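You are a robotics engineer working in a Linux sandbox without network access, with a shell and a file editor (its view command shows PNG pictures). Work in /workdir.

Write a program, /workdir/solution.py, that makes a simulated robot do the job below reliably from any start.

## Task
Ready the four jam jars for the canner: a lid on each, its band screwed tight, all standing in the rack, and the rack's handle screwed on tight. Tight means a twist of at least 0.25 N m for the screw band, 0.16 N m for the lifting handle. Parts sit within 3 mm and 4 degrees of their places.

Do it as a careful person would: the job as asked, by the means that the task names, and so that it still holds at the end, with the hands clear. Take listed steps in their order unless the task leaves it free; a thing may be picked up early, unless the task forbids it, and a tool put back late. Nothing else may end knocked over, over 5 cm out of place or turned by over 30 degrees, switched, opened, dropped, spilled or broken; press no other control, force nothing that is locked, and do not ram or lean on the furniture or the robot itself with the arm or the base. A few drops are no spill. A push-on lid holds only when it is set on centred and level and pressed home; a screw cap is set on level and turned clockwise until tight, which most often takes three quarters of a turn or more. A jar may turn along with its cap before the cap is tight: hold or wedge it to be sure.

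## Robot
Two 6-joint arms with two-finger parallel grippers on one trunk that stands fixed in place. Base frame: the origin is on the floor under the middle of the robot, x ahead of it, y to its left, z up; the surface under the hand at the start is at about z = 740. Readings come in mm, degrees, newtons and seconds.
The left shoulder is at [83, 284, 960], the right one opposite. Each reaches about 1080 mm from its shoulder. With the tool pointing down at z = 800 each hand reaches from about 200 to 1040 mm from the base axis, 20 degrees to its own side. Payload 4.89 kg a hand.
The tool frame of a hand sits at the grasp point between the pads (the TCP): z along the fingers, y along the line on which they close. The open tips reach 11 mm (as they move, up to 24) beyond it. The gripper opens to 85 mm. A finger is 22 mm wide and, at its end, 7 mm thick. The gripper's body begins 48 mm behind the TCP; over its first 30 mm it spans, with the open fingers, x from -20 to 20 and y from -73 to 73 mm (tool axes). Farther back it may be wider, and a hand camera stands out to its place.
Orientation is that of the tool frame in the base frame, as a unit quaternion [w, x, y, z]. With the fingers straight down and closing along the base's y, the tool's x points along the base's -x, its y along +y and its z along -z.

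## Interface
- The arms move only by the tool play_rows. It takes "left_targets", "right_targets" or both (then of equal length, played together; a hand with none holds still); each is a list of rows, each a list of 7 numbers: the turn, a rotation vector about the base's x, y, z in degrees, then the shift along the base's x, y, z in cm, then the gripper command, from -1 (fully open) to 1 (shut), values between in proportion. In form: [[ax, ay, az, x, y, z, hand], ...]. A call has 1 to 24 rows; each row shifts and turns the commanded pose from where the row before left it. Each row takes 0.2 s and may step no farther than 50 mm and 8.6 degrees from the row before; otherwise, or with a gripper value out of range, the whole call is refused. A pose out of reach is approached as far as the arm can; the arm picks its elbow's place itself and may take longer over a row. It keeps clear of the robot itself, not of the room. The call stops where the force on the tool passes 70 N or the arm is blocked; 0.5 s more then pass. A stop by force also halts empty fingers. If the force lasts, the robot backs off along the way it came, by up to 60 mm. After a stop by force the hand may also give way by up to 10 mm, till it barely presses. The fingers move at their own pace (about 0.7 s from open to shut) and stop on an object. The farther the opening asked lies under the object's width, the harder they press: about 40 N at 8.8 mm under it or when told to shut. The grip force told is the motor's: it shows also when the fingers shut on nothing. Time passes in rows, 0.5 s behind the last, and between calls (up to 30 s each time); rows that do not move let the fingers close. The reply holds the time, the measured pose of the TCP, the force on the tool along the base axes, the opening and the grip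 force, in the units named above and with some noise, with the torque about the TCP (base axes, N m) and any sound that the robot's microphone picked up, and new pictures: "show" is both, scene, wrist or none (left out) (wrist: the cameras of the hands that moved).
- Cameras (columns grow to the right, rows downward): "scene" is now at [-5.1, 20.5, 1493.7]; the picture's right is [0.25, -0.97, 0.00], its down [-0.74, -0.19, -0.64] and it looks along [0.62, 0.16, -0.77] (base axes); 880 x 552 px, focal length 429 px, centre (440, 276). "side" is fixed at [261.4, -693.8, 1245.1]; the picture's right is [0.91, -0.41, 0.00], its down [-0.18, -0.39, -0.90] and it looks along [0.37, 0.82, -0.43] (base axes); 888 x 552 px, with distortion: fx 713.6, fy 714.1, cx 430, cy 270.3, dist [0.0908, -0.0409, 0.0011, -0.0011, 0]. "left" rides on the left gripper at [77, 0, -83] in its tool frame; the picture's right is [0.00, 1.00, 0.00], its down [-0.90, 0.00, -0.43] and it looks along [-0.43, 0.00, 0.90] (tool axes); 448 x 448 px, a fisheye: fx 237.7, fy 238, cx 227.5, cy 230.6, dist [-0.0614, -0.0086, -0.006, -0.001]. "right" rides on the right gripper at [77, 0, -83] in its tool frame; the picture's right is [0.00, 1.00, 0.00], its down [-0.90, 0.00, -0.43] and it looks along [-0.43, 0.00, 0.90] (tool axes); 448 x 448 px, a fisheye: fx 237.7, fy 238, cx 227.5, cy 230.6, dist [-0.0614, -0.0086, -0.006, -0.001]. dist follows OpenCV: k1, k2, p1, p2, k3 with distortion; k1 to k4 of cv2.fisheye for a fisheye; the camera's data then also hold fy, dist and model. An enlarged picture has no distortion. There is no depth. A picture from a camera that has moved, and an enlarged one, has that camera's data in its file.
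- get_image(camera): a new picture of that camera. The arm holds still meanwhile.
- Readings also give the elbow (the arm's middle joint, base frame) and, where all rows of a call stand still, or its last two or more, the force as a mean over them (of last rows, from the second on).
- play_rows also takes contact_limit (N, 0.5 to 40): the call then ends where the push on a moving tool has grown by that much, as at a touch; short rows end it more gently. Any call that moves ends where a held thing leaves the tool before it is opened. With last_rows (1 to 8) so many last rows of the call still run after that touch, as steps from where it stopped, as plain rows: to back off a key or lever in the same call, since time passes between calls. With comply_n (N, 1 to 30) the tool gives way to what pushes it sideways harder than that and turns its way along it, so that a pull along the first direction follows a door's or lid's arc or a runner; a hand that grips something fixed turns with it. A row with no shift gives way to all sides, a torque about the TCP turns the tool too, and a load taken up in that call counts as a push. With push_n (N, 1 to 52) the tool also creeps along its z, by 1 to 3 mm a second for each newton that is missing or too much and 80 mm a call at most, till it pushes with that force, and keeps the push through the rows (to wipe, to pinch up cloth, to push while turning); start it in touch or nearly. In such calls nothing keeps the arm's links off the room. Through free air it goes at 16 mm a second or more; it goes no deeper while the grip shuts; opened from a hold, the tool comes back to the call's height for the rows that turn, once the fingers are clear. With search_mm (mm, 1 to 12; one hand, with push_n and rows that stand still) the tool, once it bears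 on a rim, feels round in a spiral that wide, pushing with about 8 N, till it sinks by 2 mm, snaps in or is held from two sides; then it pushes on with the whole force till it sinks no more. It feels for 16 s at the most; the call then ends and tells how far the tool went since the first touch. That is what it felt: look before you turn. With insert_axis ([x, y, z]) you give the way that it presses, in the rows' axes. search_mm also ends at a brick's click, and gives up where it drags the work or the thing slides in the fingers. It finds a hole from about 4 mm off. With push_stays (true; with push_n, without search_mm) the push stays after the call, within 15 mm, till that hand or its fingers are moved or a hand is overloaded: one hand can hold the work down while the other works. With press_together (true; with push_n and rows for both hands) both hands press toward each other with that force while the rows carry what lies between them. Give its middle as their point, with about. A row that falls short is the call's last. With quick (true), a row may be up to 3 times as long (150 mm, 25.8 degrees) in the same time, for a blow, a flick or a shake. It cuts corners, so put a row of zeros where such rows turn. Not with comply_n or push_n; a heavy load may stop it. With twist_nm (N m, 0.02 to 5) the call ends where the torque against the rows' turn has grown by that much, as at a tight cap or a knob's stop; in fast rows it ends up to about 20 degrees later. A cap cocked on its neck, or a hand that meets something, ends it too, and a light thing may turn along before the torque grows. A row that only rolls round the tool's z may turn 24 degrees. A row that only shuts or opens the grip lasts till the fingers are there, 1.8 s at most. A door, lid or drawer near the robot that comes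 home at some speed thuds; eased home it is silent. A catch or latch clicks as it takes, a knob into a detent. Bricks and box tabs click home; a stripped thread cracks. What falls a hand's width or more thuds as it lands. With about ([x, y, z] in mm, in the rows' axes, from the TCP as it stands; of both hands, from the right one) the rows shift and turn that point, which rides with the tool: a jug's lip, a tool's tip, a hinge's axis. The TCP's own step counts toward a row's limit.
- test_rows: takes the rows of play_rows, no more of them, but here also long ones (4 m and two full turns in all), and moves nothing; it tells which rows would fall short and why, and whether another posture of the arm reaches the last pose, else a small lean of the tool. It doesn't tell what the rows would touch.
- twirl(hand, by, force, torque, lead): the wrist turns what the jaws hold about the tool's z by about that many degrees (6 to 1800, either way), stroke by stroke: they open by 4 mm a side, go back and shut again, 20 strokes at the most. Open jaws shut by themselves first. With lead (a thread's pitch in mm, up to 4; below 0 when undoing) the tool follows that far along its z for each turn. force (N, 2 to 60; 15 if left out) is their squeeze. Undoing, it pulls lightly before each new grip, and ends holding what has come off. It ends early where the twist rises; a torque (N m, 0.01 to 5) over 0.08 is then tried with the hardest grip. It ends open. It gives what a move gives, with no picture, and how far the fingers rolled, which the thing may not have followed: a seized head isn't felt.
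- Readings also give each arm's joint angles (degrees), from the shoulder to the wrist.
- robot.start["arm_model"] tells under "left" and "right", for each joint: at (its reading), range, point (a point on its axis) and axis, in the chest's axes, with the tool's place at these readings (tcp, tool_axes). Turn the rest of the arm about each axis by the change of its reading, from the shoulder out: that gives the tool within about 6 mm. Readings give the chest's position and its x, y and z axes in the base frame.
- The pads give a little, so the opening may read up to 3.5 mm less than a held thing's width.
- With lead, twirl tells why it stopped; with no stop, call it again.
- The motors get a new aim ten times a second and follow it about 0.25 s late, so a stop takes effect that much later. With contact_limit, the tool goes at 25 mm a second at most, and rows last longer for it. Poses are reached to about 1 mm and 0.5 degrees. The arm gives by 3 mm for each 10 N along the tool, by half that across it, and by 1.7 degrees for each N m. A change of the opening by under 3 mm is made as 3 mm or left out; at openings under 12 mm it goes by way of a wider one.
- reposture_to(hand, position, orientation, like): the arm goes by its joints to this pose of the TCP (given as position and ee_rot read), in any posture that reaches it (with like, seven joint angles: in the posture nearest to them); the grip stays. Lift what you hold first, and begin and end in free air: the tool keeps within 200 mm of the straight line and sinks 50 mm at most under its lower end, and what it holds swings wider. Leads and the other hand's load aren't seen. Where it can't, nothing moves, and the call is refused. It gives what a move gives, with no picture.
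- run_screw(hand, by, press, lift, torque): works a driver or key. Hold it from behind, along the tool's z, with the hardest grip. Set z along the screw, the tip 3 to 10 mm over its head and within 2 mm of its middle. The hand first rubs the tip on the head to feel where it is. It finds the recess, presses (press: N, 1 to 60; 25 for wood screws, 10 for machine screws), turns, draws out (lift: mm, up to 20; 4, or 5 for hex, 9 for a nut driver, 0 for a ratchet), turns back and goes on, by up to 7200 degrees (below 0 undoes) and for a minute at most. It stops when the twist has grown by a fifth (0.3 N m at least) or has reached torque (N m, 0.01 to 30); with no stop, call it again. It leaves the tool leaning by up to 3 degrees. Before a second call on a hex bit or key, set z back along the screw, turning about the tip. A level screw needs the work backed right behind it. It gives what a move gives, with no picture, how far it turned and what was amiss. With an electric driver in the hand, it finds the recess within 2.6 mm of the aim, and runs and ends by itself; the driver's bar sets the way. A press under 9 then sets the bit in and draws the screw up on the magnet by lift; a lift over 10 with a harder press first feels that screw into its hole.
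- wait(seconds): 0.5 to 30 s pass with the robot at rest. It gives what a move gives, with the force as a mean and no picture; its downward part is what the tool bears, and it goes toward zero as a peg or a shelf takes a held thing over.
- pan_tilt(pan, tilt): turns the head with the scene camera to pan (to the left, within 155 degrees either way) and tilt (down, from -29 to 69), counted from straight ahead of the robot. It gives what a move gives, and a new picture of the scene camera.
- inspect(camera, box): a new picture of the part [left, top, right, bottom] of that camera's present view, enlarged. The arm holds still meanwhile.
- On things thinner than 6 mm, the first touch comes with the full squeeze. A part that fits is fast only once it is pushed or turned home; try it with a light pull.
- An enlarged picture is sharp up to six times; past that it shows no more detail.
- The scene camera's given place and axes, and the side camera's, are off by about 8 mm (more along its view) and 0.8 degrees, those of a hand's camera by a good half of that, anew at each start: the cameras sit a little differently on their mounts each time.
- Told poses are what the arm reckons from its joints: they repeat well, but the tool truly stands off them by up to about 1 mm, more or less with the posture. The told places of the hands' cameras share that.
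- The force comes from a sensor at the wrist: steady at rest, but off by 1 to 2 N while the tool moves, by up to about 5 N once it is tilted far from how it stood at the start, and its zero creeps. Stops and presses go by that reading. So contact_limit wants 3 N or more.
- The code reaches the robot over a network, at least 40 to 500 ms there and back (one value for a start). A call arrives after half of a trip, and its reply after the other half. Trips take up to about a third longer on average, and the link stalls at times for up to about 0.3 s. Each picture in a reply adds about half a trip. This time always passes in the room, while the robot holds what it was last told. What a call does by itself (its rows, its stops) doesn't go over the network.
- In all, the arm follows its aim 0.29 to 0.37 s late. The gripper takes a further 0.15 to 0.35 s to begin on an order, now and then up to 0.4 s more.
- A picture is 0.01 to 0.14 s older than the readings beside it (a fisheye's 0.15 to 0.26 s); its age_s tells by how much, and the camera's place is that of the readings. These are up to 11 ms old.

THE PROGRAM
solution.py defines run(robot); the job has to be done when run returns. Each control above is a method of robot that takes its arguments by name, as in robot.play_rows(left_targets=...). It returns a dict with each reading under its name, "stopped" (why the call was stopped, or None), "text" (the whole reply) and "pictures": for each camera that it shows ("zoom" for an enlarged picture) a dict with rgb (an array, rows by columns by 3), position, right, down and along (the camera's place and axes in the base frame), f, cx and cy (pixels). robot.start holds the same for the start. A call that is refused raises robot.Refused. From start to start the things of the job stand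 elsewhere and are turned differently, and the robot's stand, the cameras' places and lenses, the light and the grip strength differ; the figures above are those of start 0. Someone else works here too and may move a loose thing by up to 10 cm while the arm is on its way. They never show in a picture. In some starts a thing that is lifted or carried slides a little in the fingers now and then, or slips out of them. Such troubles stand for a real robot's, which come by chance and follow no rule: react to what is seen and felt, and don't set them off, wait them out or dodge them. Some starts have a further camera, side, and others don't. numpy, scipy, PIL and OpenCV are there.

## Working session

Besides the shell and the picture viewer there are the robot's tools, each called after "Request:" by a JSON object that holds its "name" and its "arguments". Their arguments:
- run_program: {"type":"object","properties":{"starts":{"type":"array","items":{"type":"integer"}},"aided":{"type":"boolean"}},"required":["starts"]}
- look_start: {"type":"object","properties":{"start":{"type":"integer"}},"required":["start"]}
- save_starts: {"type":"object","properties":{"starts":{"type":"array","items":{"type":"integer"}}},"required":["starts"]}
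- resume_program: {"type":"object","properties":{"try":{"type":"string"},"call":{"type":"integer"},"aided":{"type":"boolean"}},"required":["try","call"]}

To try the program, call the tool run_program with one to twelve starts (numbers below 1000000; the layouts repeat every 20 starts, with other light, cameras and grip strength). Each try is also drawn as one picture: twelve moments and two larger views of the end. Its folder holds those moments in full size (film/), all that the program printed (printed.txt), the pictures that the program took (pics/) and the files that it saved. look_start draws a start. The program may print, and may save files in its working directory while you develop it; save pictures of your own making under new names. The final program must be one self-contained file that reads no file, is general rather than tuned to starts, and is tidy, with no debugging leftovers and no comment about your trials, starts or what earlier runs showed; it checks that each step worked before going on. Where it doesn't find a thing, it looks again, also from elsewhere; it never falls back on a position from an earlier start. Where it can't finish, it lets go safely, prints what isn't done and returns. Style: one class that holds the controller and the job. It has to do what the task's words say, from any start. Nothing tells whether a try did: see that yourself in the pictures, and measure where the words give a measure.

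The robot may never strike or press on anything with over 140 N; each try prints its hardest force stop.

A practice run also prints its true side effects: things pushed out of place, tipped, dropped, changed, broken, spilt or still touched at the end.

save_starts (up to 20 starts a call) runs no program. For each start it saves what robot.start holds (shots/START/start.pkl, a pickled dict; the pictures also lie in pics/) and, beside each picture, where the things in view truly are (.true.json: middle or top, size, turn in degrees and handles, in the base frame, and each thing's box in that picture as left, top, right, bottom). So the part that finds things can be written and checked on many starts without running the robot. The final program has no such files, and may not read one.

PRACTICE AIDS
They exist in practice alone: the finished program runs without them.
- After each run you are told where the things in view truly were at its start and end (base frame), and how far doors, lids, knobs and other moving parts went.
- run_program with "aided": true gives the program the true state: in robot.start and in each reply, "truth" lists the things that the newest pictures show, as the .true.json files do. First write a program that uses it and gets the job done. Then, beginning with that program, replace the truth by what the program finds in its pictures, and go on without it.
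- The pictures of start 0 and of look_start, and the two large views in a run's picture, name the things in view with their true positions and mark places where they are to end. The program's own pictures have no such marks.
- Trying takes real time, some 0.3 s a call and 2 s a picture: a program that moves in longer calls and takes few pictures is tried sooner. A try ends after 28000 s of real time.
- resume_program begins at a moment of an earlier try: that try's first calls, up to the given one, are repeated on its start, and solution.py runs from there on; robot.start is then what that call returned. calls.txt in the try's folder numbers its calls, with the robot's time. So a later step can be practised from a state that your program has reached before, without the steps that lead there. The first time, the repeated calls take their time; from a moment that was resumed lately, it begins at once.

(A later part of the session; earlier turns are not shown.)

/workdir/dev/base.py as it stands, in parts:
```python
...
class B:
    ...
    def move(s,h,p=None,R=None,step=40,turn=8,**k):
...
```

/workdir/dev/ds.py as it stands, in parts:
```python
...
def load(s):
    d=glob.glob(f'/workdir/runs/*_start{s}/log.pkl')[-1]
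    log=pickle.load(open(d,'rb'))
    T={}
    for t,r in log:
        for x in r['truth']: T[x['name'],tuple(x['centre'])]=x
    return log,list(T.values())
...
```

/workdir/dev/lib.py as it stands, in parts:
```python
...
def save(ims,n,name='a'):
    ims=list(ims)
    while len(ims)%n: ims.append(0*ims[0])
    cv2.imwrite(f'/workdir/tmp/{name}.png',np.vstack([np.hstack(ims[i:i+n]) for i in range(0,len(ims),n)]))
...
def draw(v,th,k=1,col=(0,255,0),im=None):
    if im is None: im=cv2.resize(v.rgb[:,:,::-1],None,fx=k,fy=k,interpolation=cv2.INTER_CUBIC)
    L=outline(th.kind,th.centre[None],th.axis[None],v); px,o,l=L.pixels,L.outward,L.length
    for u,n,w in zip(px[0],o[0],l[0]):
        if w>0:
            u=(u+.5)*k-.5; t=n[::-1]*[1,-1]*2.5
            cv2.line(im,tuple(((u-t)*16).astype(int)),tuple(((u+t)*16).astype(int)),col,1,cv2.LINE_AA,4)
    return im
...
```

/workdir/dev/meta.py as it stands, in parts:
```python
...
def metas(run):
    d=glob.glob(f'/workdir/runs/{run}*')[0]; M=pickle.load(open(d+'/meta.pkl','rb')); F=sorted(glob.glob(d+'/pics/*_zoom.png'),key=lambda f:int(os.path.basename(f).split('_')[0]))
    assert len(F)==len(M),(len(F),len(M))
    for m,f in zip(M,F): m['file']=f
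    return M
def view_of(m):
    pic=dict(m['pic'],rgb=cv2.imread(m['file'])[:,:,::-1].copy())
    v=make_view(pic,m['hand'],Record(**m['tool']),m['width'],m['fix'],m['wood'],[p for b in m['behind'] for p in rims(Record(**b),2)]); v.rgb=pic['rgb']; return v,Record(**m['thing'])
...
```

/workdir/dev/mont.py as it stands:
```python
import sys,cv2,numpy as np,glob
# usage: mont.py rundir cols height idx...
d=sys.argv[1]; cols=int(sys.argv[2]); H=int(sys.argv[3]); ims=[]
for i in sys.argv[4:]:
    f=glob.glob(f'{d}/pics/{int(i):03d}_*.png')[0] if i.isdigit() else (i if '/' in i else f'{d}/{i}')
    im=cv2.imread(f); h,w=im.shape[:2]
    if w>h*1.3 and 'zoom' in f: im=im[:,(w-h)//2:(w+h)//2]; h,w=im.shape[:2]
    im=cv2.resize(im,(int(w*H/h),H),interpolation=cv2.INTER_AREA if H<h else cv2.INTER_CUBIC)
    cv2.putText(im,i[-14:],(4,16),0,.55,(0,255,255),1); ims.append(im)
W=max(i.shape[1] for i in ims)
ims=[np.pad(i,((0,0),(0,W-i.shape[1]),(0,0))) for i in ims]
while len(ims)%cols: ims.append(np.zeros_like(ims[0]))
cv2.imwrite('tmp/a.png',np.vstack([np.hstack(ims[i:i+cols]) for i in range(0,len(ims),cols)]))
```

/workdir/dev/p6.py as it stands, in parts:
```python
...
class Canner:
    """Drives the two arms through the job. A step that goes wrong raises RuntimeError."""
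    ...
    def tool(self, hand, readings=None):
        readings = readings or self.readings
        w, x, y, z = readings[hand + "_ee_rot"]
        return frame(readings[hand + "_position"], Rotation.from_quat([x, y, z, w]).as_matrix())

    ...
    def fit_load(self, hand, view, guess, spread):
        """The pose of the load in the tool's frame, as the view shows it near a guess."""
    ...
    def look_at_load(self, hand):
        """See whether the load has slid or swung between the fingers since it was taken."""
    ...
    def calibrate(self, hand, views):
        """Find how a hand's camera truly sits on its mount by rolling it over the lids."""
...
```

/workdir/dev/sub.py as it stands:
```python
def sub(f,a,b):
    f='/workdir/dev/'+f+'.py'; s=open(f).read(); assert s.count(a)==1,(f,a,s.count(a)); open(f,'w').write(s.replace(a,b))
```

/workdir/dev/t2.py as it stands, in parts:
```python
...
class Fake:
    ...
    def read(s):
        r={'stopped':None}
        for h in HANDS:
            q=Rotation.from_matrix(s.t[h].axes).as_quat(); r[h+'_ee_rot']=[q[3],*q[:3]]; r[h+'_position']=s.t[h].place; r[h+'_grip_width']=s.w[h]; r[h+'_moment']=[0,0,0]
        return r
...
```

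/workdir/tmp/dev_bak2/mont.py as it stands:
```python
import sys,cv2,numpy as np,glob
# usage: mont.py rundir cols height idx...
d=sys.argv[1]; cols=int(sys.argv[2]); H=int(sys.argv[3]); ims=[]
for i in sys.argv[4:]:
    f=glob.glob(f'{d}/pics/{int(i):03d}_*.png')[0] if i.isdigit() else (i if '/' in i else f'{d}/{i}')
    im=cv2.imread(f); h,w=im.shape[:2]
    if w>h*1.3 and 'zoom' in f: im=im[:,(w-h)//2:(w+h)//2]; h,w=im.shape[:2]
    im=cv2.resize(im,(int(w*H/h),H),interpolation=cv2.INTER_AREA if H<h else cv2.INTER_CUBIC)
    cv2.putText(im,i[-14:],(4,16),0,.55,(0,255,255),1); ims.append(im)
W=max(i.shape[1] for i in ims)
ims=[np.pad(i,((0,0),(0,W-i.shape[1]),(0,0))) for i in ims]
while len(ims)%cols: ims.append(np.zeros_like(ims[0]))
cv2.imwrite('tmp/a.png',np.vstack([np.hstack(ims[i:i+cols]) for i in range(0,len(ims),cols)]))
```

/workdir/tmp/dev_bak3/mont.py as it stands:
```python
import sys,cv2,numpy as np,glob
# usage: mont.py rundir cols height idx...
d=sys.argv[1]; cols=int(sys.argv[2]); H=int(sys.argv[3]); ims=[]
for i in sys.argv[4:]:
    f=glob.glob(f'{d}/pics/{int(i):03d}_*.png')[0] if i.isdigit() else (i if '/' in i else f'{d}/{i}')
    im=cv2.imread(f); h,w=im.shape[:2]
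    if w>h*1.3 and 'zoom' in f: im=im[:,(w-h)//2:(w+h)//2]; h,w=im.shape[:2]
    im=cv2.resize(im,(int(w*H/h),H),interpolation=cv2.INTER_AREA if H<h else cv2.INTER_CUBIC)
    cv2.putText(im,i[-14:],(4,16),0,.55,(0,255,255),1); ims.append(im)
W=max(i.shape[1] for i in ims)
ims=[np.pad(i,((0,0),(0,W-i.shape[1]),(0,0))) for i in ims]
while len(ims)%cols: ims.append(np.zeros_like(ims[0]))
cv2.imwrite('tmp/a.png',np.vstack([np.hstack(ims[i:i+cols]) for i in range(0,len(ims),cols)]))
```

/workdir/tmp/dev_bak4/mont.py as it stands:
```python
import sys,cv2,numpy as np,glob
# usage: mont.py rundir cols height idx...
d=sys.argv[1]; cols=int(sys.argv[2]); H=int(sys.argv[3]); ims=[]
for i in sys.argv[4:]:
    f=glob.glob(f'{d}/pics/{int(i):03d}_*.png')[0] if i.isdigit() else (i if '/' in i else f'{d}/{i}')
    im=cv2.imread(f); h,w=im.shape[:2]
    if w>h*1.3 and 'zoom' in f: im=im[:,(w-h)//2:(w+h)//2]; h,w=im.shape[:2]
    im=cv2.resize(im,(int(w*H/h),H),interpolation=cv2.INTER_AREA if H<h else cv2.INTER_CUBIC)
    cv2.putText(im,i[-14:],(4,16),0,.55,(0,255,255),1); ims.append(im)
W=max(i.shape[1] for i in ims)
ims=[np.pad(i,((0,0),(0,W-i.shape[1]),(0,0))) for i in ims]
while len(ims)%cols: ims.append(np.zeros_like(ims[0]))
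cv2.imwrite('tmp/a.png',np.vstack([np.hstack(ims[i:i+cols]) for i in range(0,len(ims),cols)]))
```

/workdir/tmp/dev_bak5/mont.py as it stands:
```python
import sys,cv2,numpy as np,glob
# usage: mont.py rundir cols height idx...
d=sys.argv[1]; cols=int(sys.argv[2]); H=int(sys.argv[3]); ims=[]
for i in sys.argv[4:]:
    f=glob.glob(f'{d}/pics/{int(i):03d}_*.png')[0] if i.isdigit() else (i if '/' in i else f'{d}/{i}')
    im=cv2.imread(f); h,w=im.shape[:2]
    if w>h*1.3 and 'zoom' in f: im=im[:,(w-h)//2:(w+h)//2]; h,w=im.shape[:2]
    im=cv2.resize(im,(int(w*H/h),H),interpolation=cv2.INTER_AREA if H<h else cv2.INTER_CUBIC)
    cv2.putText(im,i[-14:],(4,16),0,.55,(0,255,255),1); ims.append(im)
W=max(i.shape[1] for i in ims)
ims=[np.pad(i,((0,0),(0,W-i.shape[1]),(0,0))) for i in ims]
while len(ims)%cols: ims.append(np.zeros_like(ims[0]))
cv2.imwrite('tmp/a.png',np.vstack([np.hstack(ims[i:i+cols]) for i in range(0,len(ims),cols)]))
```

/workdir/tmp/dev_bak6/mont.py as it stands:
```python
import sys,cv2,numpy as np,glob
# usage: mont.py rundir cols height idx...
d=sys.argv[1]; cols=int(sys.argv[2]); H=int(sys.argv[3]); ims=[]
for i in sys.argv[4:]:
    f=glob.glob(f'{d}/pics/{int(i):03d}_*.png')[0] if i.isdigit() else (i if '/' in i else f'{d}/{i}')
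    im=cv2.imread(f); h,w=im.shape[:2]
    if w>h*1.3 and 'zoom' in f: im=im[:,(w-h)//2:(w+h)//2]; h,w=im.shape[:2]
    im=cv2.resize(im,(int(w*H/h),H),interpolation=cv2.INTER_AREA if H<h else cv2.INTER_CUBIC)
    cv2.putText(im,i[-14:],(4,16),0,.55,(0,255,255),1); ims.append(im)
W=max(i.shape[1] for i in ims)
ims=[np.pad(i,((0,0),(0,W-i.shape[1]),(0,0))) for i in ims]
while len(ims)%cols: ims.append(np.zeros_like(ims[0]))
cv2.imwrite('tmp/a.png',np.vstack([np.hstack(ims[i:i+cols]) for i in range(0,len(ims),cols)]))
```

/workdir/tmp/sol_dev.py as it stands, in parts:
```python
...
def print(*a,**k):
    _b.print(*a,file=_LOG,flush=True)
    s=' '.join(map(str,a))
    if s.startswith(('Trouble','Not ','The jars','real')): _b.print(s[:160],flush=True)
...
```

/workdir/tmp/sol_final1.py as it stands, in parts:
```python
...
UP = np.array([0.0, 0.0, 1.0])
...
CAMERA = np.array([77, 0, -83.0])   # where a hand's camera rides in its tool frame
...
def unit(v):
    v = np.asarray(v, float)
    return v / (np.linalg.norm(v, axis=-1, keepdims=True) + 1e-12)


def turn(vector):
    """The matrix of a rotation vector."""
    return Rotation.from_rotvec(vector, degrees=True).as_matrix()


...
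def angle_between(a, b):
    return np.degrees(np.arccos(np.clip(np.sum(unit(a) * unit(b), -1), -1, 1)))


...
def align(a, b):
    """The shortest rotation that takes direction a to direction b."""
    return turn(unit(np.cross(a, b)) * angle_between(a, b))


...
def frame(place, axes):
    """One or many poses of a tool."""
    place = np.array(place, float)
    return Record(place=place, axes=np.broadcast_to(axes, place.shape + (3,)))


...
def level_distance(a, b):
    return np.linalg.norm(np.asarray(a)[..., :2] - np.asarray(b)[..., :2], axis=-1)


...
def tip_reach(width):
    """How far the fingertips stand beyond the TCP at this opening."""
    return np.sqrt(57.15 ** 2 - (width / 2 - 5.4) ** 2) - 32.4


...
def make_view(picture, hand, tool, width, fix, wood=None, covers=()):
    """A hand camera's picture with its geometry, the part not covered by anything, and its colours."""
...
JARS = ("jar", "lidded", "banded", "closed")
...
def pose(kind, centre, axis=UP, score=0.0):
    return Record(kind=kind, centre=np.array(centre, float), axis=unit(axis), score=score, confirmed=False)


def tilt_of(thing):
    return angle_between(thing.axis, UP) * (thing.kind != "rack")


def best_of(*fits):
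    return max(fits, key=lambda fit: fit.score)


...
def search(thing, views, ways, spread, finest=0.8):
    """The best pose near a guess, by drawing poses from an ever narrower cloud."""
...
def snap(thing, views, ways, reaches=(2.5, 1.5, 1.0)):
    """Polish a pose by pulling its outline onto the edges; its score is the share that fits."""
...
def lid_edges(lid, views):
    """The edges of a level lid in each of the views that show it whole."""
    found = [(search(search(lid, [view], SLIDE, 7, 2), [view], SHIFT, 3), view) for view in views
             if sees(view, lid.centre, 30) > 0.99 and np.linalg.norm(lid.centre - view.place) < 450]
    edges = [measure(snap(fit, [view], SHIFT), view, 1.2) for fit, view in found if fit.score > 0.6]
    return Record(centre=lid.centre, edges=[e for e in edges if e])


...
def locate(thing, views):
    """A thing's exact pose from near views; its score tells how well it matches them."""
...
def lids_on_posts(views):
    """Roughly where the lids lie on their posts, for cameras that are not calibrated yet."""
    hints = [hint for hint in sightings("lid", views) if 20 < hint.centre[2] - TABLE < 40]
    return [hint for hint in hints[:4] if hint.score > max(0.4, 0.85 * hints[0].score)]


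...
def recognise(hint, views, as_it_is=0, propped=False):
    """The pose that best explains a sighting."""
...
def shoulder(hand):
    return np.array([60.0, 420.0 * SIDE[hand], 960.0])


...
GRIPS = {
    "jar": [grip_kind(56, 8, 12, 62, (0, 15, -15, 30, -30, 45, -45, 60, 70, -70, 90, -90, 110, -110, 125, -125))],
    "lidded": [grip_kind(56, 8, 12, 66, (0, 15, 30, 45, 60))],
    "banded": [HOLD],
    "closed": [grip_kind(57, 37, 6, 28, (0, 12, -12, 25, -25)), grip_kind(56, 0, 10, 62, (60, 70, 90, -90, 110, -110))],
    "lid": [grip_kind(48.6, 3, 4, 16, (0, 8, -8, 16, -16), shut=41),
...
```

```bash
cd /workdir; cat > dev/fin.py <<'EOF'
# views of a final (hook-less) run, from the saved pictures
exec(open('/workdir/dev/lib.py').read())
import json,glob
def load_pic(run,n):
    f=glob.glob(f'/workdir/runs/{run}/pics/{n:03d}_*.png')[0]; p=json.load(open(f[:-4]+'.json')); p['rgb']=cv2.imread(f)[:,:,::-1].copy(); return p
def tool_of_wide(p):
    C=np.array([[0,1,0],[-.9028,0,-.4302],[-.4302,0,.9028]]); u,_,vt=np.linalg.svd(np.array([p['right'],p['down'],p['along']]).T@C); A=u@vt
    return frame(np.array(p['position'])-A@CAMERA,A)
def fview(run,n,hand,width,fix=np.zeros(6),wood=None):
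    p=load_pic(run,n); t=tool_of_wide(p); v=make_view(p,hand,t,width,fix,wood); v.rgb=p['rgb']; return v,t
def get_fix(run,hand):
    fs=sorted(glob.glob(f'/workdir/runs/{run}/pics/*.png')); ns=[(int(os.path.basename(f)[:3]),os.path.basename(f)[4:-4]) for f in fs]; ns=[x for x in ns if x[0]>0]
    sv=[fview(run,n,h,85)[0] for n,h in ns[:12]]; lids=lids_on_posts(sv); part=ns[12:21] if hand=='right' else ns[21:30]
    wood=np.median([v.wood for v in sv if v.hand==hand],0)
    wide=[fview(run,n,hand,85)[0] for n,k in part if k!='zoom']; close=[fview(run,n,hand,85,wood=wood)[0] for n,k in part if k=='zoom']
    near=min(lids,key=lambda lid:level_distance(lid.centre,shoulder(hand)))
    return calibrate([lid_edges(near,close)]+[lid_edges(l,wide) for l in lids]),wood
EOF
cat > tmp/d1.py <<'EOF'
exec(open('/workdir/dev/fin.py').read())
exec(compile(open('/workdir/dev/p6.py').read(),'p6.py','exec'))
run='030_start304'; fix,wood=get_fix(run,'left'); print(fix)
vs=[fview(run,n,'left',85,fix,wood)[0] for n in (748,750)]
b=locate(recognise(pose('band',[802,640,756]),vs,as_it_is=6),vs); print(b,tilt_of(b))
ims=[]
for n in (758,762):
    v,t=fview(run,n,'left',57,fix,wood); print(n,t.place,angle_between(t.axes[:,2],-UP))
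    if n==758:
        ld=pose('band',(b.centre-t.place)@t.axes*[1,0,1],b.axis@t.axes*[1,0,1]); ld.grip=GRIPS['band'][0]; print('load',ld.centre,ld.axis,angle_between(ld.axis,-UP),tip_reach(57))
    c=Canner.__new__(Canner); c.load={'left':ld}; c.tool=lambda h:t
    if n==758: ld.seen=c.fit_load('left',v,ld,1.2); fits=[ld.seen]
    else: fits=[c.fit_load('left',v,ld.seen,s) for s in (.5,2,4,8)]
    for f in fits:
        print('  ',f.centre,'%.1f'%angle_between(f.axis,-UP),'%.2f'%f.score)
        ims.append(draw(v,pose('band',t.place+t.axes@f.centre,t.axes@f.axis)))
save(ims,3)
EOF
python3 tmp/d1.py
```

```text
[ 0.04  0.32 -0.11 -0.29  0.18 -9.38]
namespace(kind='band', centre=array([801.84, 639.8 , 756.48]), axis=array([0.  , 0.24, 0.97]), score=np.float64(1.2635955482727548), confirmed=False) 13.64231532609901
758 [797.54 637.52 771.4 ] 21.475150564894616
load [ 1.42 -0.   15.61] [-0.53 -0.   -0.85] 32.30145821749311 19.873439718465058
   [ 4.06 -0.38 12.35] 32.7 0.53
762 [488.02  18.57 884.65] 32.01875093531451
   [ 4.54 -0.4  12.04] 32.6 0.51
   [ 4.6  -0.46 11.89] 32.4 0.62
   [-0.98 -0.35 22.59] 29.4 0.58
   [-1.94  0.12 23.87] 29.1 0.63
```

View /workdir/tmp/a.png

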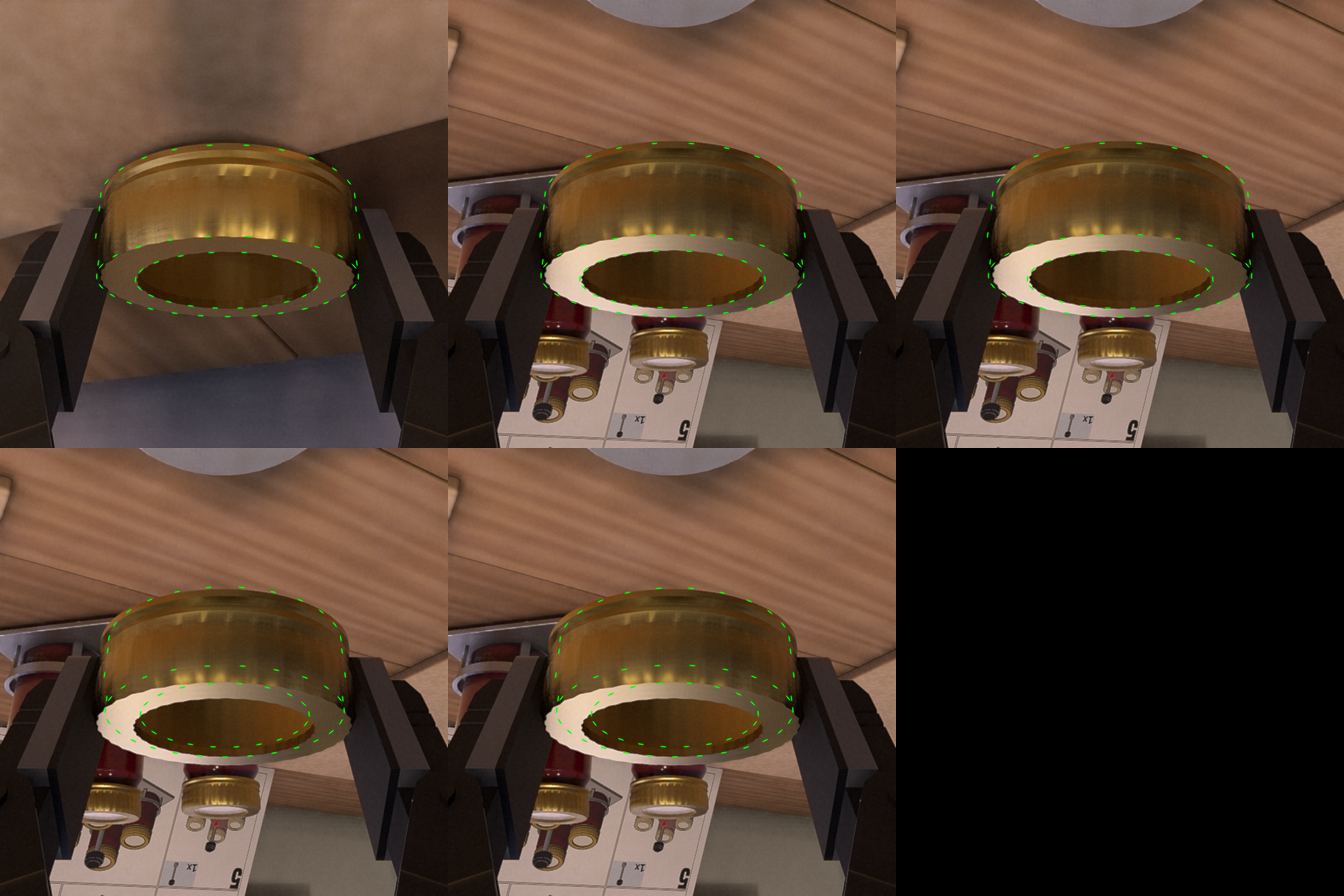

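```bash
cd /workdir; cat > tmp/d2.py <<'EOF'
exec(open('/workdir/dev/fin.py').read())
run='030_start304'; fix,wood=get_fix(run,'left')
for n in (761,768,770):
    v,t=fview(run,n,'left',57 if n==761 else 85,fix,wood); print(n,t.place,t.axes[:,2],t.axes[:,0])
    j=locate(pose('lidded',[452,-1,781]),[v]); print('  jar',j.centre,j.score)
    if n==768:
        rel=t.place+89*t.axes[:,2]; print('release',rel,'band at',rel+t.axes@[1.42,0,15.6],rel+t.axes@[4.06,0,12.35],rel+t.axes@[-1,0,22.6],t.axes@[-.53,0,-.85])
EOF
python3 tmp/d2.py; python3 dev/mont.py runs/030_start304 3 448 774 776 778 787 789 791
```

```text
761 [488.12  18.66 884.63] [ 0.46  0.27 -0.85] [-0.74 -0.42 -0.53]
  jar [451.26  -2.56 781.  ] 1.1485519419037513
768 [402.56 -30.38 929.29] [ 0.43  0.25 -0.87] [-0.75 -0.44 -0.49]
  jar [452.15  -2.2  781.  ] 0.7856926252166551
release [440.45  -8.49 851.79] band at [446.02  -5.27 837.51] [442.65  -7.22 839.04] [450.82  -2.49 832.6 ] [0.04 0.02 1.  ]
770 [377.77  12.31 929.39] [ 0.43  0.25 -0.87] [-0.75 -0.44 -0.49]
  jar [452.48  -2.23 781.  ] 0.855922562292127
```

```bash
cd /workdir; cat dev/meta.py; grep -h "  load" runs/02[0-9]*/log.txt | grep USED | cut -c1-200; grep -h "  load" runs/02[0-9]*/log.txt | wc -l; ls runs | cut -c1-3 | uniq -c
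```

```text
exec(open('/workdir/dev/lib.py').read())
import json
def metas(run):
    d=glob.glob(f'/workdir/runs/{run}*')[0]; M=pickle.load(open(d+'/meta.pkl','rb')); F=sorted(glob.glob(d+'/pics/*_zoom.png'),key=lambda f:int(os.path.basename(f).split('_')[0]))
    assert len(F)==len(M),(len(F),len(M))
    for m,f in zip(M,F): m['file']=f
    return M
def view_of(m):
    pic=dict(m['pic'],rgb=cv2.imread(m['file'])[:,:,::-1].copy())
    v=make_view(pic,m['hand'],Record(**m['tool']),m['width'],m['fix'],m['wood'],[p for b in m['behind'] for p in rims(Record(**b),2)]); v.rgb=pic['rgb']; return v,Record(**m['thing'])
def shown(v,th,col=(0,255,0)):
    im=v.rgb[:,:,::-1].copy(); im[v.free<.5]=im[v.free<.5]//2+np.uint8([60,0,0]); im=draw(v,th,col=col,im=im)
    return np.pad(im,((0,448-im.shape[0]),(0,448-im.shape[1]),(0,0)))
if __name__=='__main__':
    M=metas(sys.argv[1]); ims=[]
    for m in M:
        if m['n'] in map(int,sys.argv[2:]):
            v,th=view_of(m); f=locate(th,[v]); print(m['n'],th.kind,th.centre,f.centre-th.centre,'%.1f'%angle_between(f.axis,th.axis),'%.2f'%f.score,m['wood'])
            ims+= [shown(v,f)]
    save(ims,min(4,len(ims)))
1213 #688   load r handle slide [-2.8  0.6  0.8] 2.9deg s0.60/0.60 USED ['0.32', '0.60', '0.60']  TRUE[-2.8  0.6 -0.5]/t3
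 210 #114   load r band slide [-1.   0.  -4.6] 0.5deg s1.25/1.13 USED ['0.36', '1.13', '1.13']  TRUE[ 0.4 -0.6 -4.8]/t1
 970 #470   load l closed slide [-15.5  -0.1   4.6] 21.3deg s1.24/1.21 USED ['0.39', '0.57', '1.21']  TRUE[-15.3  -2.5   6.3]/t22
2933 #1291   load l closed slide [-5.9 -0.1 -2.8] 1.3deg s0.36/0.57 USED ['0.27', '0.56', '0.57']  TRUE[  5.    0.1 -30. ]/t0
1485 #791   load r lid slide [0.3 0.5 3. ] 3.0deg s0.91/0.88 USED ['0.59', '0.87', '0.88']  TRUE[0.6 0.4 2. ]/t0
533
      1 002
      1 003
      1 004
      1 005
      4 006
      1 007
      1 008
      1 009
     12 010
      1 011
      2 012
      1 013
      1 014
      1 015
      1 016
      1 017
     12 018
      1 019
      8 020
      1 021
      1 022
      1 023
      1 024
      8 025
      8 026
      1 027
      8 028
      8 029
      8 030
```

```bash
cd /workdir; cat > dev/c50.py <<'EOF'
# pairs of in-hand pictures with truth -> tmp/pairs.pkl
exec(open('/workdir/dev/meta.py').read().split("if __name__")[0])
import re
K={'jam jar':JARS,'jar lid':('lid',),'screw band':('band',),'lifting handle':('handle',)}
out=[]
for d in sorted(glob.glob('/workdir/runs/0[12][05689]_*')):
    if not os.path.exists(d+'/meta.pkl') or d.split('/')[-1][:3] in('010','015','016','019'): continue
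    try: M={m['n']:m for m in metas(d.split('/')[-1])}
    except Exception as e: print(d,e); continue
    ref={}
    for l in open(d+'/log.txt'):
        m=re.match(r' *\d+ #(\d+)   (ref|load)',l)
        if not m: continue
        x=M[int(m[1])]; t=Record(**x['tool']); th=Record(**x['thing'])
        T=[y for y in x['truth'] or [] if th.kind in K.get(y['name'],())]
        if not T: continue
        y=min(T,key=lambda y:np.linalg.norm(np.array(y['centre'])-th.centre))
        x['true']=(np.array(y['centre'])-t.place)@t.axes; x['tilt']=y['tilt']; x.pop('truth'); x['run']=d.split('/')[-1]
        if m[2]=='ref': ref[x['hand']]=x
        elif x['hand'] in ref: out.append((ref[x['hand']],x))
pickle.dump(out,open('/workdir/tmp/pairs.pkl','wb'))
print(len(out))
for k in ('lid','band','closed','handle'):
    P=[(a,b) for a,b in out if a['thing']['kind']==k]; d=np.array([np.linalg.norm(b['true']-a['true']) for a,b in P])
    print(k,len(P),np.sort(d)[-14:])
    for (a,b),x in zip(P,d):
        if x>1.9 or abs(b['tilt']-tilt_of(Record(**b['thing'])))>2.5: print('    ',b['run'],b['n'],b['true']-a['true'],b['tilt'],'%.0f'%tilt_of(Record(**b['thing'])))
EOF
python3 dev/c50.py
```

```text
692
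lid 240 [1.1  1.11 1.15 1.17 1.18 1.18 1.19 1.2  1.2  1.21 1.24 1.28 1.52 2.01]
     018_start211 266 [-0.44 -0.36  0.11] 8 0
     028_start263 394 [-0.38 -0.2  -0.41] 4 0
     029_start292 791 [0.01 0.18 2.  ] 0 0
band 195 [1.2  1.21 1.24 1.27 1.27 1.32 1.39 1.45 1.51 1.52 1.53 2.43 2.44 4.4 ]
     018_start211 289 [-0.95 -0.63 -0.38] 7 0
     020_start230 527 [ 0.99 -0.31 -2.2 ] 1 0
     025_start213 114 [-0.34 -0.24 -4.38] 1 0
     028_start263 1135 [ 0.43 -0.69 -2.29] 1 1
     028_start269 809 [-0.53 -0.12 -0.17] 3 0
     028_start270 528 [ 0.28  0.56 -0.16] 3 0
closed 189 [ 1.12  1.12  1.14  1.16  1.17  1.22  1.24  1.27  1.3   1.34  1.49  1.53 15.15 39.84]
     029_start282 446 [-39.83  -1.08   0.08] 56 0
     029_start282 470 [-14.63  -1.61   3.57] 22 0
     029_start285 739 [0.16 0.5  0.97] 172 0
handle 68 [1.16 1.18 1.18 1.23 1.31 1.39 1.47 1.72 1.72 2.05 2.38 2.88 7.48 8.31]
     018_start207 653 [-1.54 -0.39 -2.4 ] 0 0
     018_start217 681 [-0.79 -1.44  7.29] 0 0
     018_start217 690 [-1.73  0.8   8.09] 1 1
     020_start228 688 [-2.31  0.59 -0.  ] 3 0
     029_start287 1084 [ 1.03 -0.45  1.71] 1 0
```

```bash
cd /workdir; cat > dev/c51.py <<'EOF'
exec(open('/workdir/dev/meta.py').read().split("if __name__")[0])
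exec(open('/workdir/dev/fin.py').read())
cv2.setNumThreads(1)
HEIGHT=dict(lid=3,band=2,closed=37,handle=52)
def ways_of(t,kind,axis):
    x,y,z=t.axes.T; swing=y*(0.6 if kind=='handle' else 1.5); pivot=HEIGHT[kind]*axis
    return np.array([[*x,0,0,0],[*y*.3,0,0,0],[*z,0,0,0],[*np.cross(pivot,np.radians(swing)),*swing]])
def fit(t,v,g,spread):
    g=pose(g.kind,t.place+t.axes@g.centre,t.axes@g.axis); w=ways_of(t,g.kind,g.axis)
    f=search(g,[v],w,spread,.5); s=snap(f,[v],w,(1.5,1.,.7))
    s0=snap(f,[v],w*1e-3,(.7,))
    o=s if spread>1 else f
    r=pose(g.kind,(o.centre-t.place)@t.axes,o.axis@t.axes,f.score); r.snap=s.score; r.snap0=s0.score; r.snapped=(s.centre-t.place)@t.axes; return r
def feats(ta,va,tb,vb,ld):
    ref=fit(ta,va,ld,1.2)
    return dict(load=ld,ref=ref,stay=fit(tb,vb,ref,.5),wide=[fit(tb,vb,ref,s) for s in (2,4)])
if __name__=='__main__':
    P=pickle.load(open('/workdir/tmp/pairs.pkl','rb')); k=int(sys.argv[1]); R=[]
    if k==0:
        run='030_start304'; fix,wood=get_fix(run,'left'); (va,ta),(vb,tb)=(fview(run,n,'left',57,fix,wood) for n in (758,762))
        R.append(dict(feats(ta,va,tb,vb,pose('band',[1.42,0,15.61],[-.53,0,-.85])),run=run,n=762,true=np.zeros(3),kind='band'))
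    for a,b in P[k::2]:
        (va,th),(vb,_)=view_of(a),view_of(b); ta,tb=Record(**a['tool']),Record(**b['tool'])
        ld=pose(th.kind,(th.centre-ta.place)@ta.axes,th.axis@ta.axes)
        R.append(dict(feats(ta,va,tb,vb,ld),run=b['run'],n=b['n'],true=b['true']-a['true'],kind=th.kind,abs=a['true']))
    pickle.dump(R,open(f'/workdir/tmp/feat{k}.pkl','wb'))
EOF
export OMP_NUM_THREADS=1; time (python3 dev/c51.py 0 & python3 dev/c51.py 1; wait)
cat > tmp/d3.py <<'EOF'
exec(open('/workdir/dev/lib.py').read())
R=sum((pickle.load(open(f'/workdir/tmp/feat{k}.pkl','rb')) for k in (0,1)),[])
for kind in ('band','lid','handle','closed'):
    Q=[r for r in R if r['kind']==kind]; print(kind,len(Q))
    for name,f in (('ref like',lambda r:r['ref'].score),('ref snap',lambda r:r['ref'].snap),('like ratio',lambda r:r['stay'].score/r['ref'].score),('snap0 ratio',lambda r:r['stay'].snap0/r['ref'].snap)):
        print('   ',name,np.percentile([f(r) for r in Q if np.linalg.norm(r['true'])<1.6],[0,1,5,25,50,75,100]))
    for r in Q:
        if np.linalg.norm(r['true'])>1.6 or r['stay'].score<.8*r['ref'].score or r['n']==762:
            print(r['run'],r['n'],r['true'].round(1),'ref %.2f/%.2f stay %.2f/%.2f'%(r['ref'].score,r['ref'].snap,r['stay'].score,r['stay'].snap0),*['| %s %.2f/%.2f'%((w.centre-r['ref'].centre).round(1),w.score,w.snap) for w in r['wide']])
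EOF
python3 tmp/d3.py
```

```text
band 196
    ref like [0.52 0.57 0.91 1.1  1.16 1.19 1.36]
    ref snap [0.46 0.58 0.72 0.79 0.84 0.88 0.96]
    like ratio [0.66 0.72 0.88 0.95 0.98 1.01 1.23]
    snap0 ratio [0.55 0.64 0.69 0.79 0.87 0.95 1.45]
030_start304 762 [0. 0. 0.] ref 0.52/0.91 stay 0.41/0.62 | [ 3.9 -0.6 -2.8] 0.60/0.55 | [-2.9  0.5  7.8] 0.61/0.36
025_start213 114 [-0.3 -0.2 -4.4] ref 1.25/0.78 stay 0.36/0.14 | [-1.   0.  -4.6] 1.13/0.80 | [-1.   0.  -4.6] 1.13/0.80
028_start266 160 [ 0.3  0.  -0.4] ref 1.14/0.91 stay 0.89/0.70 | [ 0.3  0.1 -0.5] 0.89/0.86 | [-3.6  0.3 12.5] 0.93/0.43
029_start283 604 [ 0.1  0.4 -0.9] ref 0.96/0.86 stay 0.68/0.73 | [0.4 0.3 0.6] 0.66/0.50 | [-0.1  0.3  1.2] 0.66/0.51
020_start230 527 [ 1.  -0.3 -2.2] ref 1.08/0.85 stay 1.01/0.81 | [ 1.1  0.1 -1.8] 1.13/0.88 | [ 1.   0.1 -1.7] 1.13/0.88
025_start213 242 [-0.  -0.3  0.1] ref 1.16/0.85 stay 0.76/0.51 | [ 0.3 -0.  -0.5] 0.76/0.74 | [2.  0.4 9.4] 0.65/0.27
028_start263 1135 [ 0.4 -0.7 -2.3] ref 0.93/0.92 stay 1.03/0.60 | [-0.  -0.1 -2.5] 1.10/0.80 | [-0.1 -0.1 -2.5] 1.10/0.78
028_start266 378 [-0.6  0.3 -0.1] ref 1.05/0.85 stay 0.76/0.67 | [ 0.   0.3 -0.5] 0.76/0.82 | [-1.1  0.4  4.6] 0.75/0.43
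lid 240
    ref like [0.56 0.65 0.73 0.82 0.86 0.93 1.01]
    ref snap [0.51 0.6  0.64 0.67 0.69 0.81 0.93]
    like ratio [0.75 0.77 0.86 0.98 1.01 1.04 1.38]
    snap0 ratio [0.73 0.76 0.81 0.87 0.93 0.99 1.24]
018_start201 217 [0.  0.4 0.2] ref 0.87/0.70 stay 0.67/0.56 | [-0.2 -0.3 -0.2] 0.70/0.64 | [-0.3 -0.3 -0.1] 0.70/0.65
018_start201 456 [ 0.1  0.7 -0.5] ref 0.86/0.73 stay 0.68/0.63 | [-0.9 -0.1  1.7] 0.69/0.60 | [-1.  -0.1  1.8] 0.71/0.61
025_start215 224 [ 0.5  0.4 -0.2] ref 0.83/0.64 stay 0.64/0.56 | [ 0.4 -0.   0.3] 0.65/0.63 | [ 0.3 -0.   0.3] 0.65/0.63
026_start245 94 [ 0.1 -0.3 -0. ] ref 0.83/0.68 stay 0.64/0.57 | [-0.6 -0.   0.8] 0.66/0.65 | [-0.6  0.   0.8] 0.67/0.65
026_start250 90 [-0.2  0.7 -0.4] ref 0.88/0.69 stay 0.68/0.59 | [-0.8 -0.3  0.9] 0.69/0.67 | [-0.8 -0.3  0.9] 0.70/0.67
028_start263 135 [ 0.4 -0.3 -0.3] ref 0.85/0.69 stay 0.64/0.57 | [-0.1 -0.2  0.2] 0.65/0.65 | [-0.2 -0.2  0.2] 0.65/0.65
028_start270 508 [-0.6 -0.   0.4] ref 0.92/0.86 stay 0.72/0.71 | [-0.5 -0.3  1.8] 0.72/0.67 | [-0.5 -0.3  1.8] 0.72/0.67
029_start292 791 [0.  0.2 2. ] ref 0.91/0.87 stay 0.59/0.40 | [0.4 0.5 2.9] 0.87/0.75 | [0.3 0.5 3. ] 0.88/0.75
handle 68
    ref like [0.19 0.2  0.26 0.58 0.62 0.66 0.72]
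    ref snap [0.41 0.41 0.47 0.53 0.57 0.61 0.7 ]
    like ratio [0.64 0.64 0.71 0.83 0.93 1.   2.2 ]
    snap0 ratio [0.64 0.69 0.81 0.94 1.   1.03 1.19]
018_start201 568 [-1.  -0.3 -0.9] ref 0.62/0.47 stay 0.49/0.34 | [-0.3 -1.3 -1. ] 0.66/0.55 | [-0.3 -1.3 -0.9] 0.66/0.54
018_start201 623 [-0.8  1.4 -0.6] ref 0.65/0.55 stay 0.26/0.24 | [-0.4  1.7 -2.1] 0.54/0.47 | [-0.4  1.7 -2.1] 0.54/0.46
018_start217 690 [-1.7  0.8  8.1] ref 0.56/0.49 stay 0.31/0.36 | [-2.   0.1  7.6] 0.55/0.51 | [-2.   0.2  7.6] 0.60/0.51
025_start214 628 [-0.1 -0.1  0. ] ref 0.60/0.62 stay 0.44/0.53 | [-0.4 -0.4 -0.2] 0.48/0.64 | [-0.4 -0.4 -0.2] 0.48/0.66
025_start237 601 [0.2 0.2 0.2] ref 0.60/0.50 stay 0.41/0.50 | [ 0.6 -0.   0.1] 0.42/0.51 | [ 3.4  0.3 -1. ] 0.40/0.54
026_start243 709 [ 0.7  0.1 -0.1] ref 0.66/0.60 stay 0.52/0.60 | [-0.1 -0.3  0.3] 0.52/0.64 | [-0.  -0.3  0.2] 0.53/0.64
026_start245 695 [-0.7  0.3  0.6] ref 0.65/0.55 stay 0.46/0.59 | [-1.2 -0.1 -0.4] 0.49/0.64 | [-1.1 -0.1 -0.5] 0.48/0.64
028_start263 1227 [ 0.2 -0.5  0.3] ref 0.58/0.54 stay 0.45/0.49 | [-0.2 -0.3 -0.4] 0.47/0.59 | [-0.2 -0.3 -0.4] 0.47/0.59
018_start205 551 [0.8 1.4 0.7] ref 0.33/0.53 stay 0.43/0.40 | [1.2 0.4 1.6] 0.55/0.48 | [1.2 0.4 1.5] 0.55/0.50
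018_start205 578 [ 0.4 -0.4 -0.4] ref 0.62/0.51 stay 0.40/0.33 | [-0.4 -1.6 -0.6] 0.66/0.64 | [-0.4 -1.6 -0.6] 0.66/0.63
018_start207 653 [-1.5 -0.4 -2.4] ref 0.66/0.59 stay 0.46/0.48 | [-0.2 -0.2 -3.8] 0.61/0.68 | [-0.2 -0.2 -3.8] 0.61/0.69
018_start217 681 [-0.8 -1.4  7.3] ref 0.56/0.49 stay 0.39/0.35 | [-1.  -0.7  6.7] 0.71/0.67 | [-1.  -0.7  6.7] 0.71/0.67
018_start217 737 [-0.5 -0.4  0.5] ref 0.66/0.63 stay 0.48/0.59 | [-0.4 -0.2  0.5] 0.49/0.64 | [-0.4 -0.2  0.5] 0.47/0.64
020_start222 613 [ 0.4 -0.   0.3] ref 0.68/0.62 stay 0.50/0.60 | [-0.6  0.3  0.4] 0.51/0.65 | [-0.7  0.3  0.4] 0.51/0.64
020_start226 651 [-0.2 -0.   0.6] ref 0.67/0.63 stay 0.43/0.63 | [ 2.4 -0.4 -1.2] 0.46/0.51 | [ 0.3 -0.4 -0.3] 0.45/0.65
020_start228 688 [-2.3  0.6 -0. ] ref 0.60/0.51 stay 0.32/0.41 | [-2.8  0.6  0.8] 0.60/0.61 | [-2.8  0.6  0.8] 0.60/0.61
020_start231 621 [-0.1 -0.   0.7] ref 0.66/0.57 stay 0.52/0.57 | [-0.4 -0.1  0.2] 0.53/0.59 | [-0.4 -0.1  0.2] 0.53/0.58
026_start240 780 [ 0.  -0.2 -0.1] ref 0.62/0.55 stay 0.44/0.60 | [-0.1  0.3 -0.3] 0.44/0.62 | [-0.1  0.3 -0.2] 0.44/0.62
029_start286 1041 [ 0.3 -0.1  0.6] ref 0.63/0.58 stay 0.45/0.57 | [ 2.1  0.  -0.3] 0.43/0.53 | [ 2.1 -0.  -0.3] 0.48/0.53
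029_start287 1084 [ 1.  -0.5  1.7] ref 0.20/0.44 stay 0.54/0.52 | [-0.5  0.   0.6] 0.58/0.52 | [-0.5  0.   0.6] 0.58/0.52
closed 189
    ref like [0.31 0.36 0.78 1.26 1.28 1.32 1.4 ]
    ref snap [0.16 0.21 0.39 0.58 0.63 0.68 0.75]
    like ratio [0.67 0.82 0.93 1.   1.04 1.06 1.37]
    snap0 ratio [0.37 0.66 0.79 0.88 0.94 1.   1.31]
029_start282 470 [-14.6  -1.6   3.6] ref 1.24/0.58 stay 0.39/0.16 | [-7.4  0.4  5. ] 0.57/0.22 | [-15.5  -0.1   4.6] 1.21/0.58
029_start285 1291 [-0.3 -0.1 -0.4] ref 0.36/0.21 stay 0.27/0.18 | [-3.6  0.3 -4.3] 0.56/0.28 | [-5.9 -0.1 -2.8] 0.57/0.30
029_start282 446 [-39.8  -1.1   0.1] ref 1.19/0.55 stay 0.18/0.08 | [-16.6  -0.2   5.2] 0.43/0.22 | [-27.3  -0.    8. ] 0.83/0.35
029_start285 739 [0.2 0.5 1. ] ref 0.64/0.20 stay 0.43/0.26 | [ 0.8  0.  -3.2] 0.45/0.30 | [-7.4  2.   2.5] 0.53/0.38
real	2m23.621s
user	4m18.096s
sys	0m1.663s
```

```bash
cd /workdir; cp -r dev tmp/dev_bak7; grep -h -E "lower . (lid|band) " runs/02*/log.txt | awk '{print $5, $6}' | sort -k2 -g | awk '{a[NR]=$0} END{for(i=1;i<=5;i++)print a[i]; for(i=NR-9;i<=NR;i++)print a[i]; print NR}'; cat > tmp/ed.py <<'EOF'
import sys; sys.path.insert(0,'dev')
from sub import sub
sub('p6','''        """The pose of the load in the tool's frame, as the view shows it near a guess."""
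''','''        """The pose of the load in the tool's frame near a guess; its score is the share of the outline that fits."""
''')
sub('p6','''        found = search(guess, [view], ways, spread, 0.5)
        fit = snap(found, [view], ways, (1.5, 1.0, 0.7)) if spread > 1 else found
        return pose(load.kind, (fit.centre - tool.place) @ tool.axes, fit.axis @ tool.axes, found.score)
''','''        if spread:
            fit = snap(search(guess, [view], ways, spread, 0.5), [view], ways, (1.5, 1.0, 0.7))
        else:
            fit = snap(guess, [view], 0 * ways, (0.7,))
        return pose(load.kind, (fit.centre - tool.place) @ tool.axes, fit.axis @ tool.axes, fit.score)
''')
sub('p6','''        stayed = self.fit_load(hand, view, load.seen, 0.5)
        if stayed.score < 0.8 * load.seen.score:
            seen = best_of(*(self.fit_load(hand, view, load.seen, spread) for spread in (2, 4)))
            if seen.score > max(0.75 * load.seen.score, 1.25 * stayed.score):
                load.centre = load.centre + (seen.centre - load.seen.centre) * [1, 0, 1]
                load.axis, load.seen = align(load.seen.axis, seen.axis) @ load.axis, seen
''','''        stayed = self.fit_load(hand, view, load.seen, 0)
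        if stayed.score < 0.8 * load.seen.score:
            seen = best_of(*(self.fit_load(hand, view, load.seen, spread) for spread in (0.7, 2, 4, 8)))
            if seen.score > max(0.75 * load.seen.score, 1.3 * stayed.score):
                load.centre = load.centre + (seen.centre - load.seen.centre) * [1, 0, 1]
                load.axis, load.seen = align(load.seen.axis, seen.axis) @ load.axis, seen
''')
EOF
python3 tmp/ed.py
cat > dev/c52.py <<'EOF'
exec(open('/workdir/dev/meta.py').read().split("if __name__")[0])
exec(open('/workdir/dev/fin.py').read())
exec(compile(open('/workdir/dev/p6.py').read(),'p6.py','exec'))
cv2.setNumThreads(1)
rng=np.random.default_rng(1)
def go(ta,va,tb,vb,ld):
    c=Canner.__new__(Canner); ld.grip=GRIPS[ld.kind][0]; c.load={'l':ld}; c.tool=lambda h:ta; c.zoom=lambda *a:vb
    ld.seen=ref=c.fit_load('l',va,ld,1.2); c.tool=lambda h:tb; out=dict(ref=ref.score,stay=c.fit_load('l',vb,ref,0).score)
    c0,a0=ld.centre.copy(),ld.axis.copy()
    for name,s in (('real',0),('fake',1)):
        d=s*unit(rng.normal(size=3)*[1,0,1])*rng.uniform(2,7); T=turn([0,s*rng.normal(0,3),0])
        ld.centre,ld.axis,ld.seen=c0+d,T@a0,pose(ld.kind,ref.centre+d,T@ref.axis,ref.score); s0=ld.seen
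        try: c.look_at_load('l'); err=''
        except RuntimeError as e: err='RAISE'
        out[name]=Record(move=ld.centre-c0,ang=angle_between(ld.axis,a0),used=ld.seen is not s0,score=ld.seen.score,d=d,err=err)
    return out
P=pickle.load(open('/workdir/tmp/pairs.pkl','rb')); k=int(sys.argv[1]); R=[]
if k==0:
    run='030_start304'; fix,wood=get_fix(run,'left'); (va,ta),(vb,tb)=(fview(run,n,'left',57,fix,wood) for n in (758,762))
    R.append(dict(go(ta,va,tb,vb,pose('band',[1.42,0,15.61],[-.53,0,-.85])),run=run,n=762,true=np.zeros(3),kind='band'))
for a,b in P[k::2]:
    (va,th),(vb,_)=view_of(a),view_of(b); ta,tb=Record(**a['tool']),Record(**b['tool'])
    R.append(dict(go(ta,va,tb,vb,pose(th.kind,(th.centre-ta.place)@ta.axes,th.axis@ta.axes)),run=b['run'],n=b['n'],true=b['true']-a['true'],kind=th.kind))
pickle.dump(R,open(f'/workdir/tmp/feat{k}.pkl','wb'))
EOF
export OMP_NUM_THREADS=1; time (python3 dev/c52.py 0 & python3 dev/c52.py 1; wait)
cat > dev/c53.py <<'EOF'
exec(open('/workdir/dev/lib.py').read())
R=sum((pickle.load(open(f'/workdir/tmp/feat{k}.pkl','rb')) for k in (0,1)),[])
for kind in ('band','lid','handle','closed'):
    Q=[r for r in R if r['kind']==kind]; print(kind,len(Q),'used',sum(r['real'].used for r in Q),'stay ratio',np.percentile([r['stay']/r['ref'] for r in Q],[0,1,5,25,50]),'raise',sum(r['real'].err!='' for r in Q),sum(r['fake'].err!='' for r in Q))
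    for name in ('real','fake'):
        E=np.array([np.abs(r[name].move-r['true']) for r in Q]); print('  ',name,'x',np.percentile(E[:,0],[50,90,97,100]),'z',np.percentile(E[:,2],[50,90,97,100]),'ang',np.percentile([r[name].ang for r in Q],[50,90,97,100]))
    for r in Q:
        x=r['real']
        if np.abs(x.move-r['true'])[[0,2]].max()>1.4 or x.ang>2 or r['n']==762 or x.err: print('     ',r['run'],r['n'],'true',r['true'].round(1),'got',x.move.round(1),'%.1f'%x.ang,'ref %.2f stay %.2f fit %.2f'%(r['ref'],r['stay'],x.score),x.used,x.err)
EOF
python3 dev/c53.py
```

```text
band -2.0
band -1.4
band -1.2
band -1.2
band -1.2
lid 1.6
band 1.7
lid 1.7
band 1.9
band 2.0
lid 2.2
lid 2.3
band 2.5
lid 2.9
band 8.0
326
band 196 used 22 stay ratio [0.16 0.56 0.64 0.75 0.83] raise 0 0
   real x [0.35 0.78 1.12 1.86] z [0.4  0.8  1.   1.31] ang [0.   0.03 0.47 0.63]
   fake x [0.45 1.08 1.5  5.36] z [0.43 1.04 1.46 3.77] ang [0.19 0.6  0.83 4.29]
      030_start304 762 true [0. 0. 0.] got [0. 0. 0.] 0.0 ref 0.91 stay 0.68 fit 0.91 False 
      020_start232 520 true [ 1.4 -0.3  0.4] got [0. 0. 0.] 0.0 ref 0.89 stay 0.65 fit 0.89 False 
      029_start286 844 true [-0.9 -0.6 -0.2] got [ 1.   0.  -0.6] 0.4 ref 0.89 stay 0.60 fit 0.85 True 
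lid 240 used 19 stay ratio [0.45 0.67 0.75 0.85 0.94] raise 0 0
   real x [0.35 0.79 1.02 1.93] z [0.24 0.57 0.71 1.68] ang [0.   0.   0.37 2.94]
   fake x [0.47 1.15 1.58 2.52] z [0.47 1.7  2.13 3.  ] ang [ 0.36  3.    3.94 15.03]
      018_start200 87 true [1.5 0.2 0.4] got [0. 0. 0.] 0.0 ref 0.64 stay 0.52 fit 0.64 False 
      026_start241 362 true [ 0.5 -0.   0.2] got [-0.4  0.   0.9] 2.3 ref 0.72 stay 0.52 fit 0.81 True 
      028_start263 1057 true [-0.3  0.1  0.3] got [-1.1  0.   2. ] 2.1 ref 0.73 stay 0.52 fit 0.88 True 
      029_start286 726 true [-0.3  0.1  0.8] got [0.7 0.  0.7] 2.9 ref 0.80 stay 0.54 fit 0.84 True 
      029_start286 821 true [-1.   0.2  0. ] got [ 0.9  0.  -0.6] 0.2 ref 0.69 stay 0.48 fit 0.78 True 
      029_start292 791 true [0.  0.2 2. ] got [0.4 0.  2.9] 2.8 ref 0.87 stay 0.39 fit 0.75 True 
handle 68 used 12 stay ratio [0.27 0.4  0.57 0.82 0.95] raise 0 0
   real x [0.34 0.83 1.03 1.32] z [0.38 1.01 1.36 1.71] ang [0.   0.42 1.   2.86]
   fake x [0.45 1.15 3.17 6.75] z [0.51 1.44 2.53 2.83] ang [0.22 1.57 2.4  6.71]
      018_start201 623 true [-0.8  1.4 -0.6] got [-0.4  0.  -2.1] 0.6 ref 0.55 stay 0.15 fit 0.47 True 
      020_start228 688 true [-2.3  0.6 -0. ] got [-2.8  0.   0.8] 2.9 ref 0.51 stay 0.35 fit 0.62 True 
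      029_start287 1084 true [ 1.  -0.5  1.7] got [0. 0. 0.] 0.0 ref 0.44 stay 0.48 fit 0.44 False 
closed 189 used 16 stay ratio [0.15 0.41 0.77 0.87 0.94] raise 0 0
   real x [0.38 0.93 1.3  9.47] z [ 0.3   0.7   1.32 17.36] ang [ 0.    0.    1.46 52.83]
   fake x [0.4  1.01 2.82 9.45] z [ 0.38  2.72  3.28 18.83] ang [ 0.13  1.16  4.58 52.38]
      029_start282 470 true [-14.6  -1.6   3.6] got [-15.5   0.    4.6] 21.3 ref 0.58 stay 0.15 fit 0.58 True 
      029_start285 1249 true [-0.6 -0.6  0.4] got [ 2.7  0.  -5.1] 1.4 ref 0.24 stay 0.15 fit 0.28 True 
      029_start285 1790 true [0.3 0.  0.2] got [-1.2  0.  -1.1] 1.5 ref 0.39 stay 0.28 fit 0.43 True 
      018_start201 415 true [ 0.1  0.6 -0.2] got [ 0.7  0.  -2.6] 1.0 ref 0.60 stay 0.39 fit 0.65 True 
      029_start282 446 true [-39.8  -1.1   0.1] got [-38.5   0.    1.4] 52.8 ref 0.55 stay 0.08 fit 0.74 True 
      029_start285 1227 true [-0.8  0.  -0.2] got [ 4.3  0.  -2.2] 4.5 ref 0.26 stay 0.20 fit 0.30 True 
      029_start285 1269 true [ 0.6  0.  -0.1] got [ 9.   0.  -8.4] 7.5 ref 0.22 stay 0.10 fit 0.27 True 
      029_start285 1716 true [-0.3 -0.4 -0.1] got [  9.1   0.  -17.5] 5.6 ref 0.16 stay 0.12 fit 0.36 True 
real	3m54.788s
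user	7m12.087s
sys	0m1.634s
```

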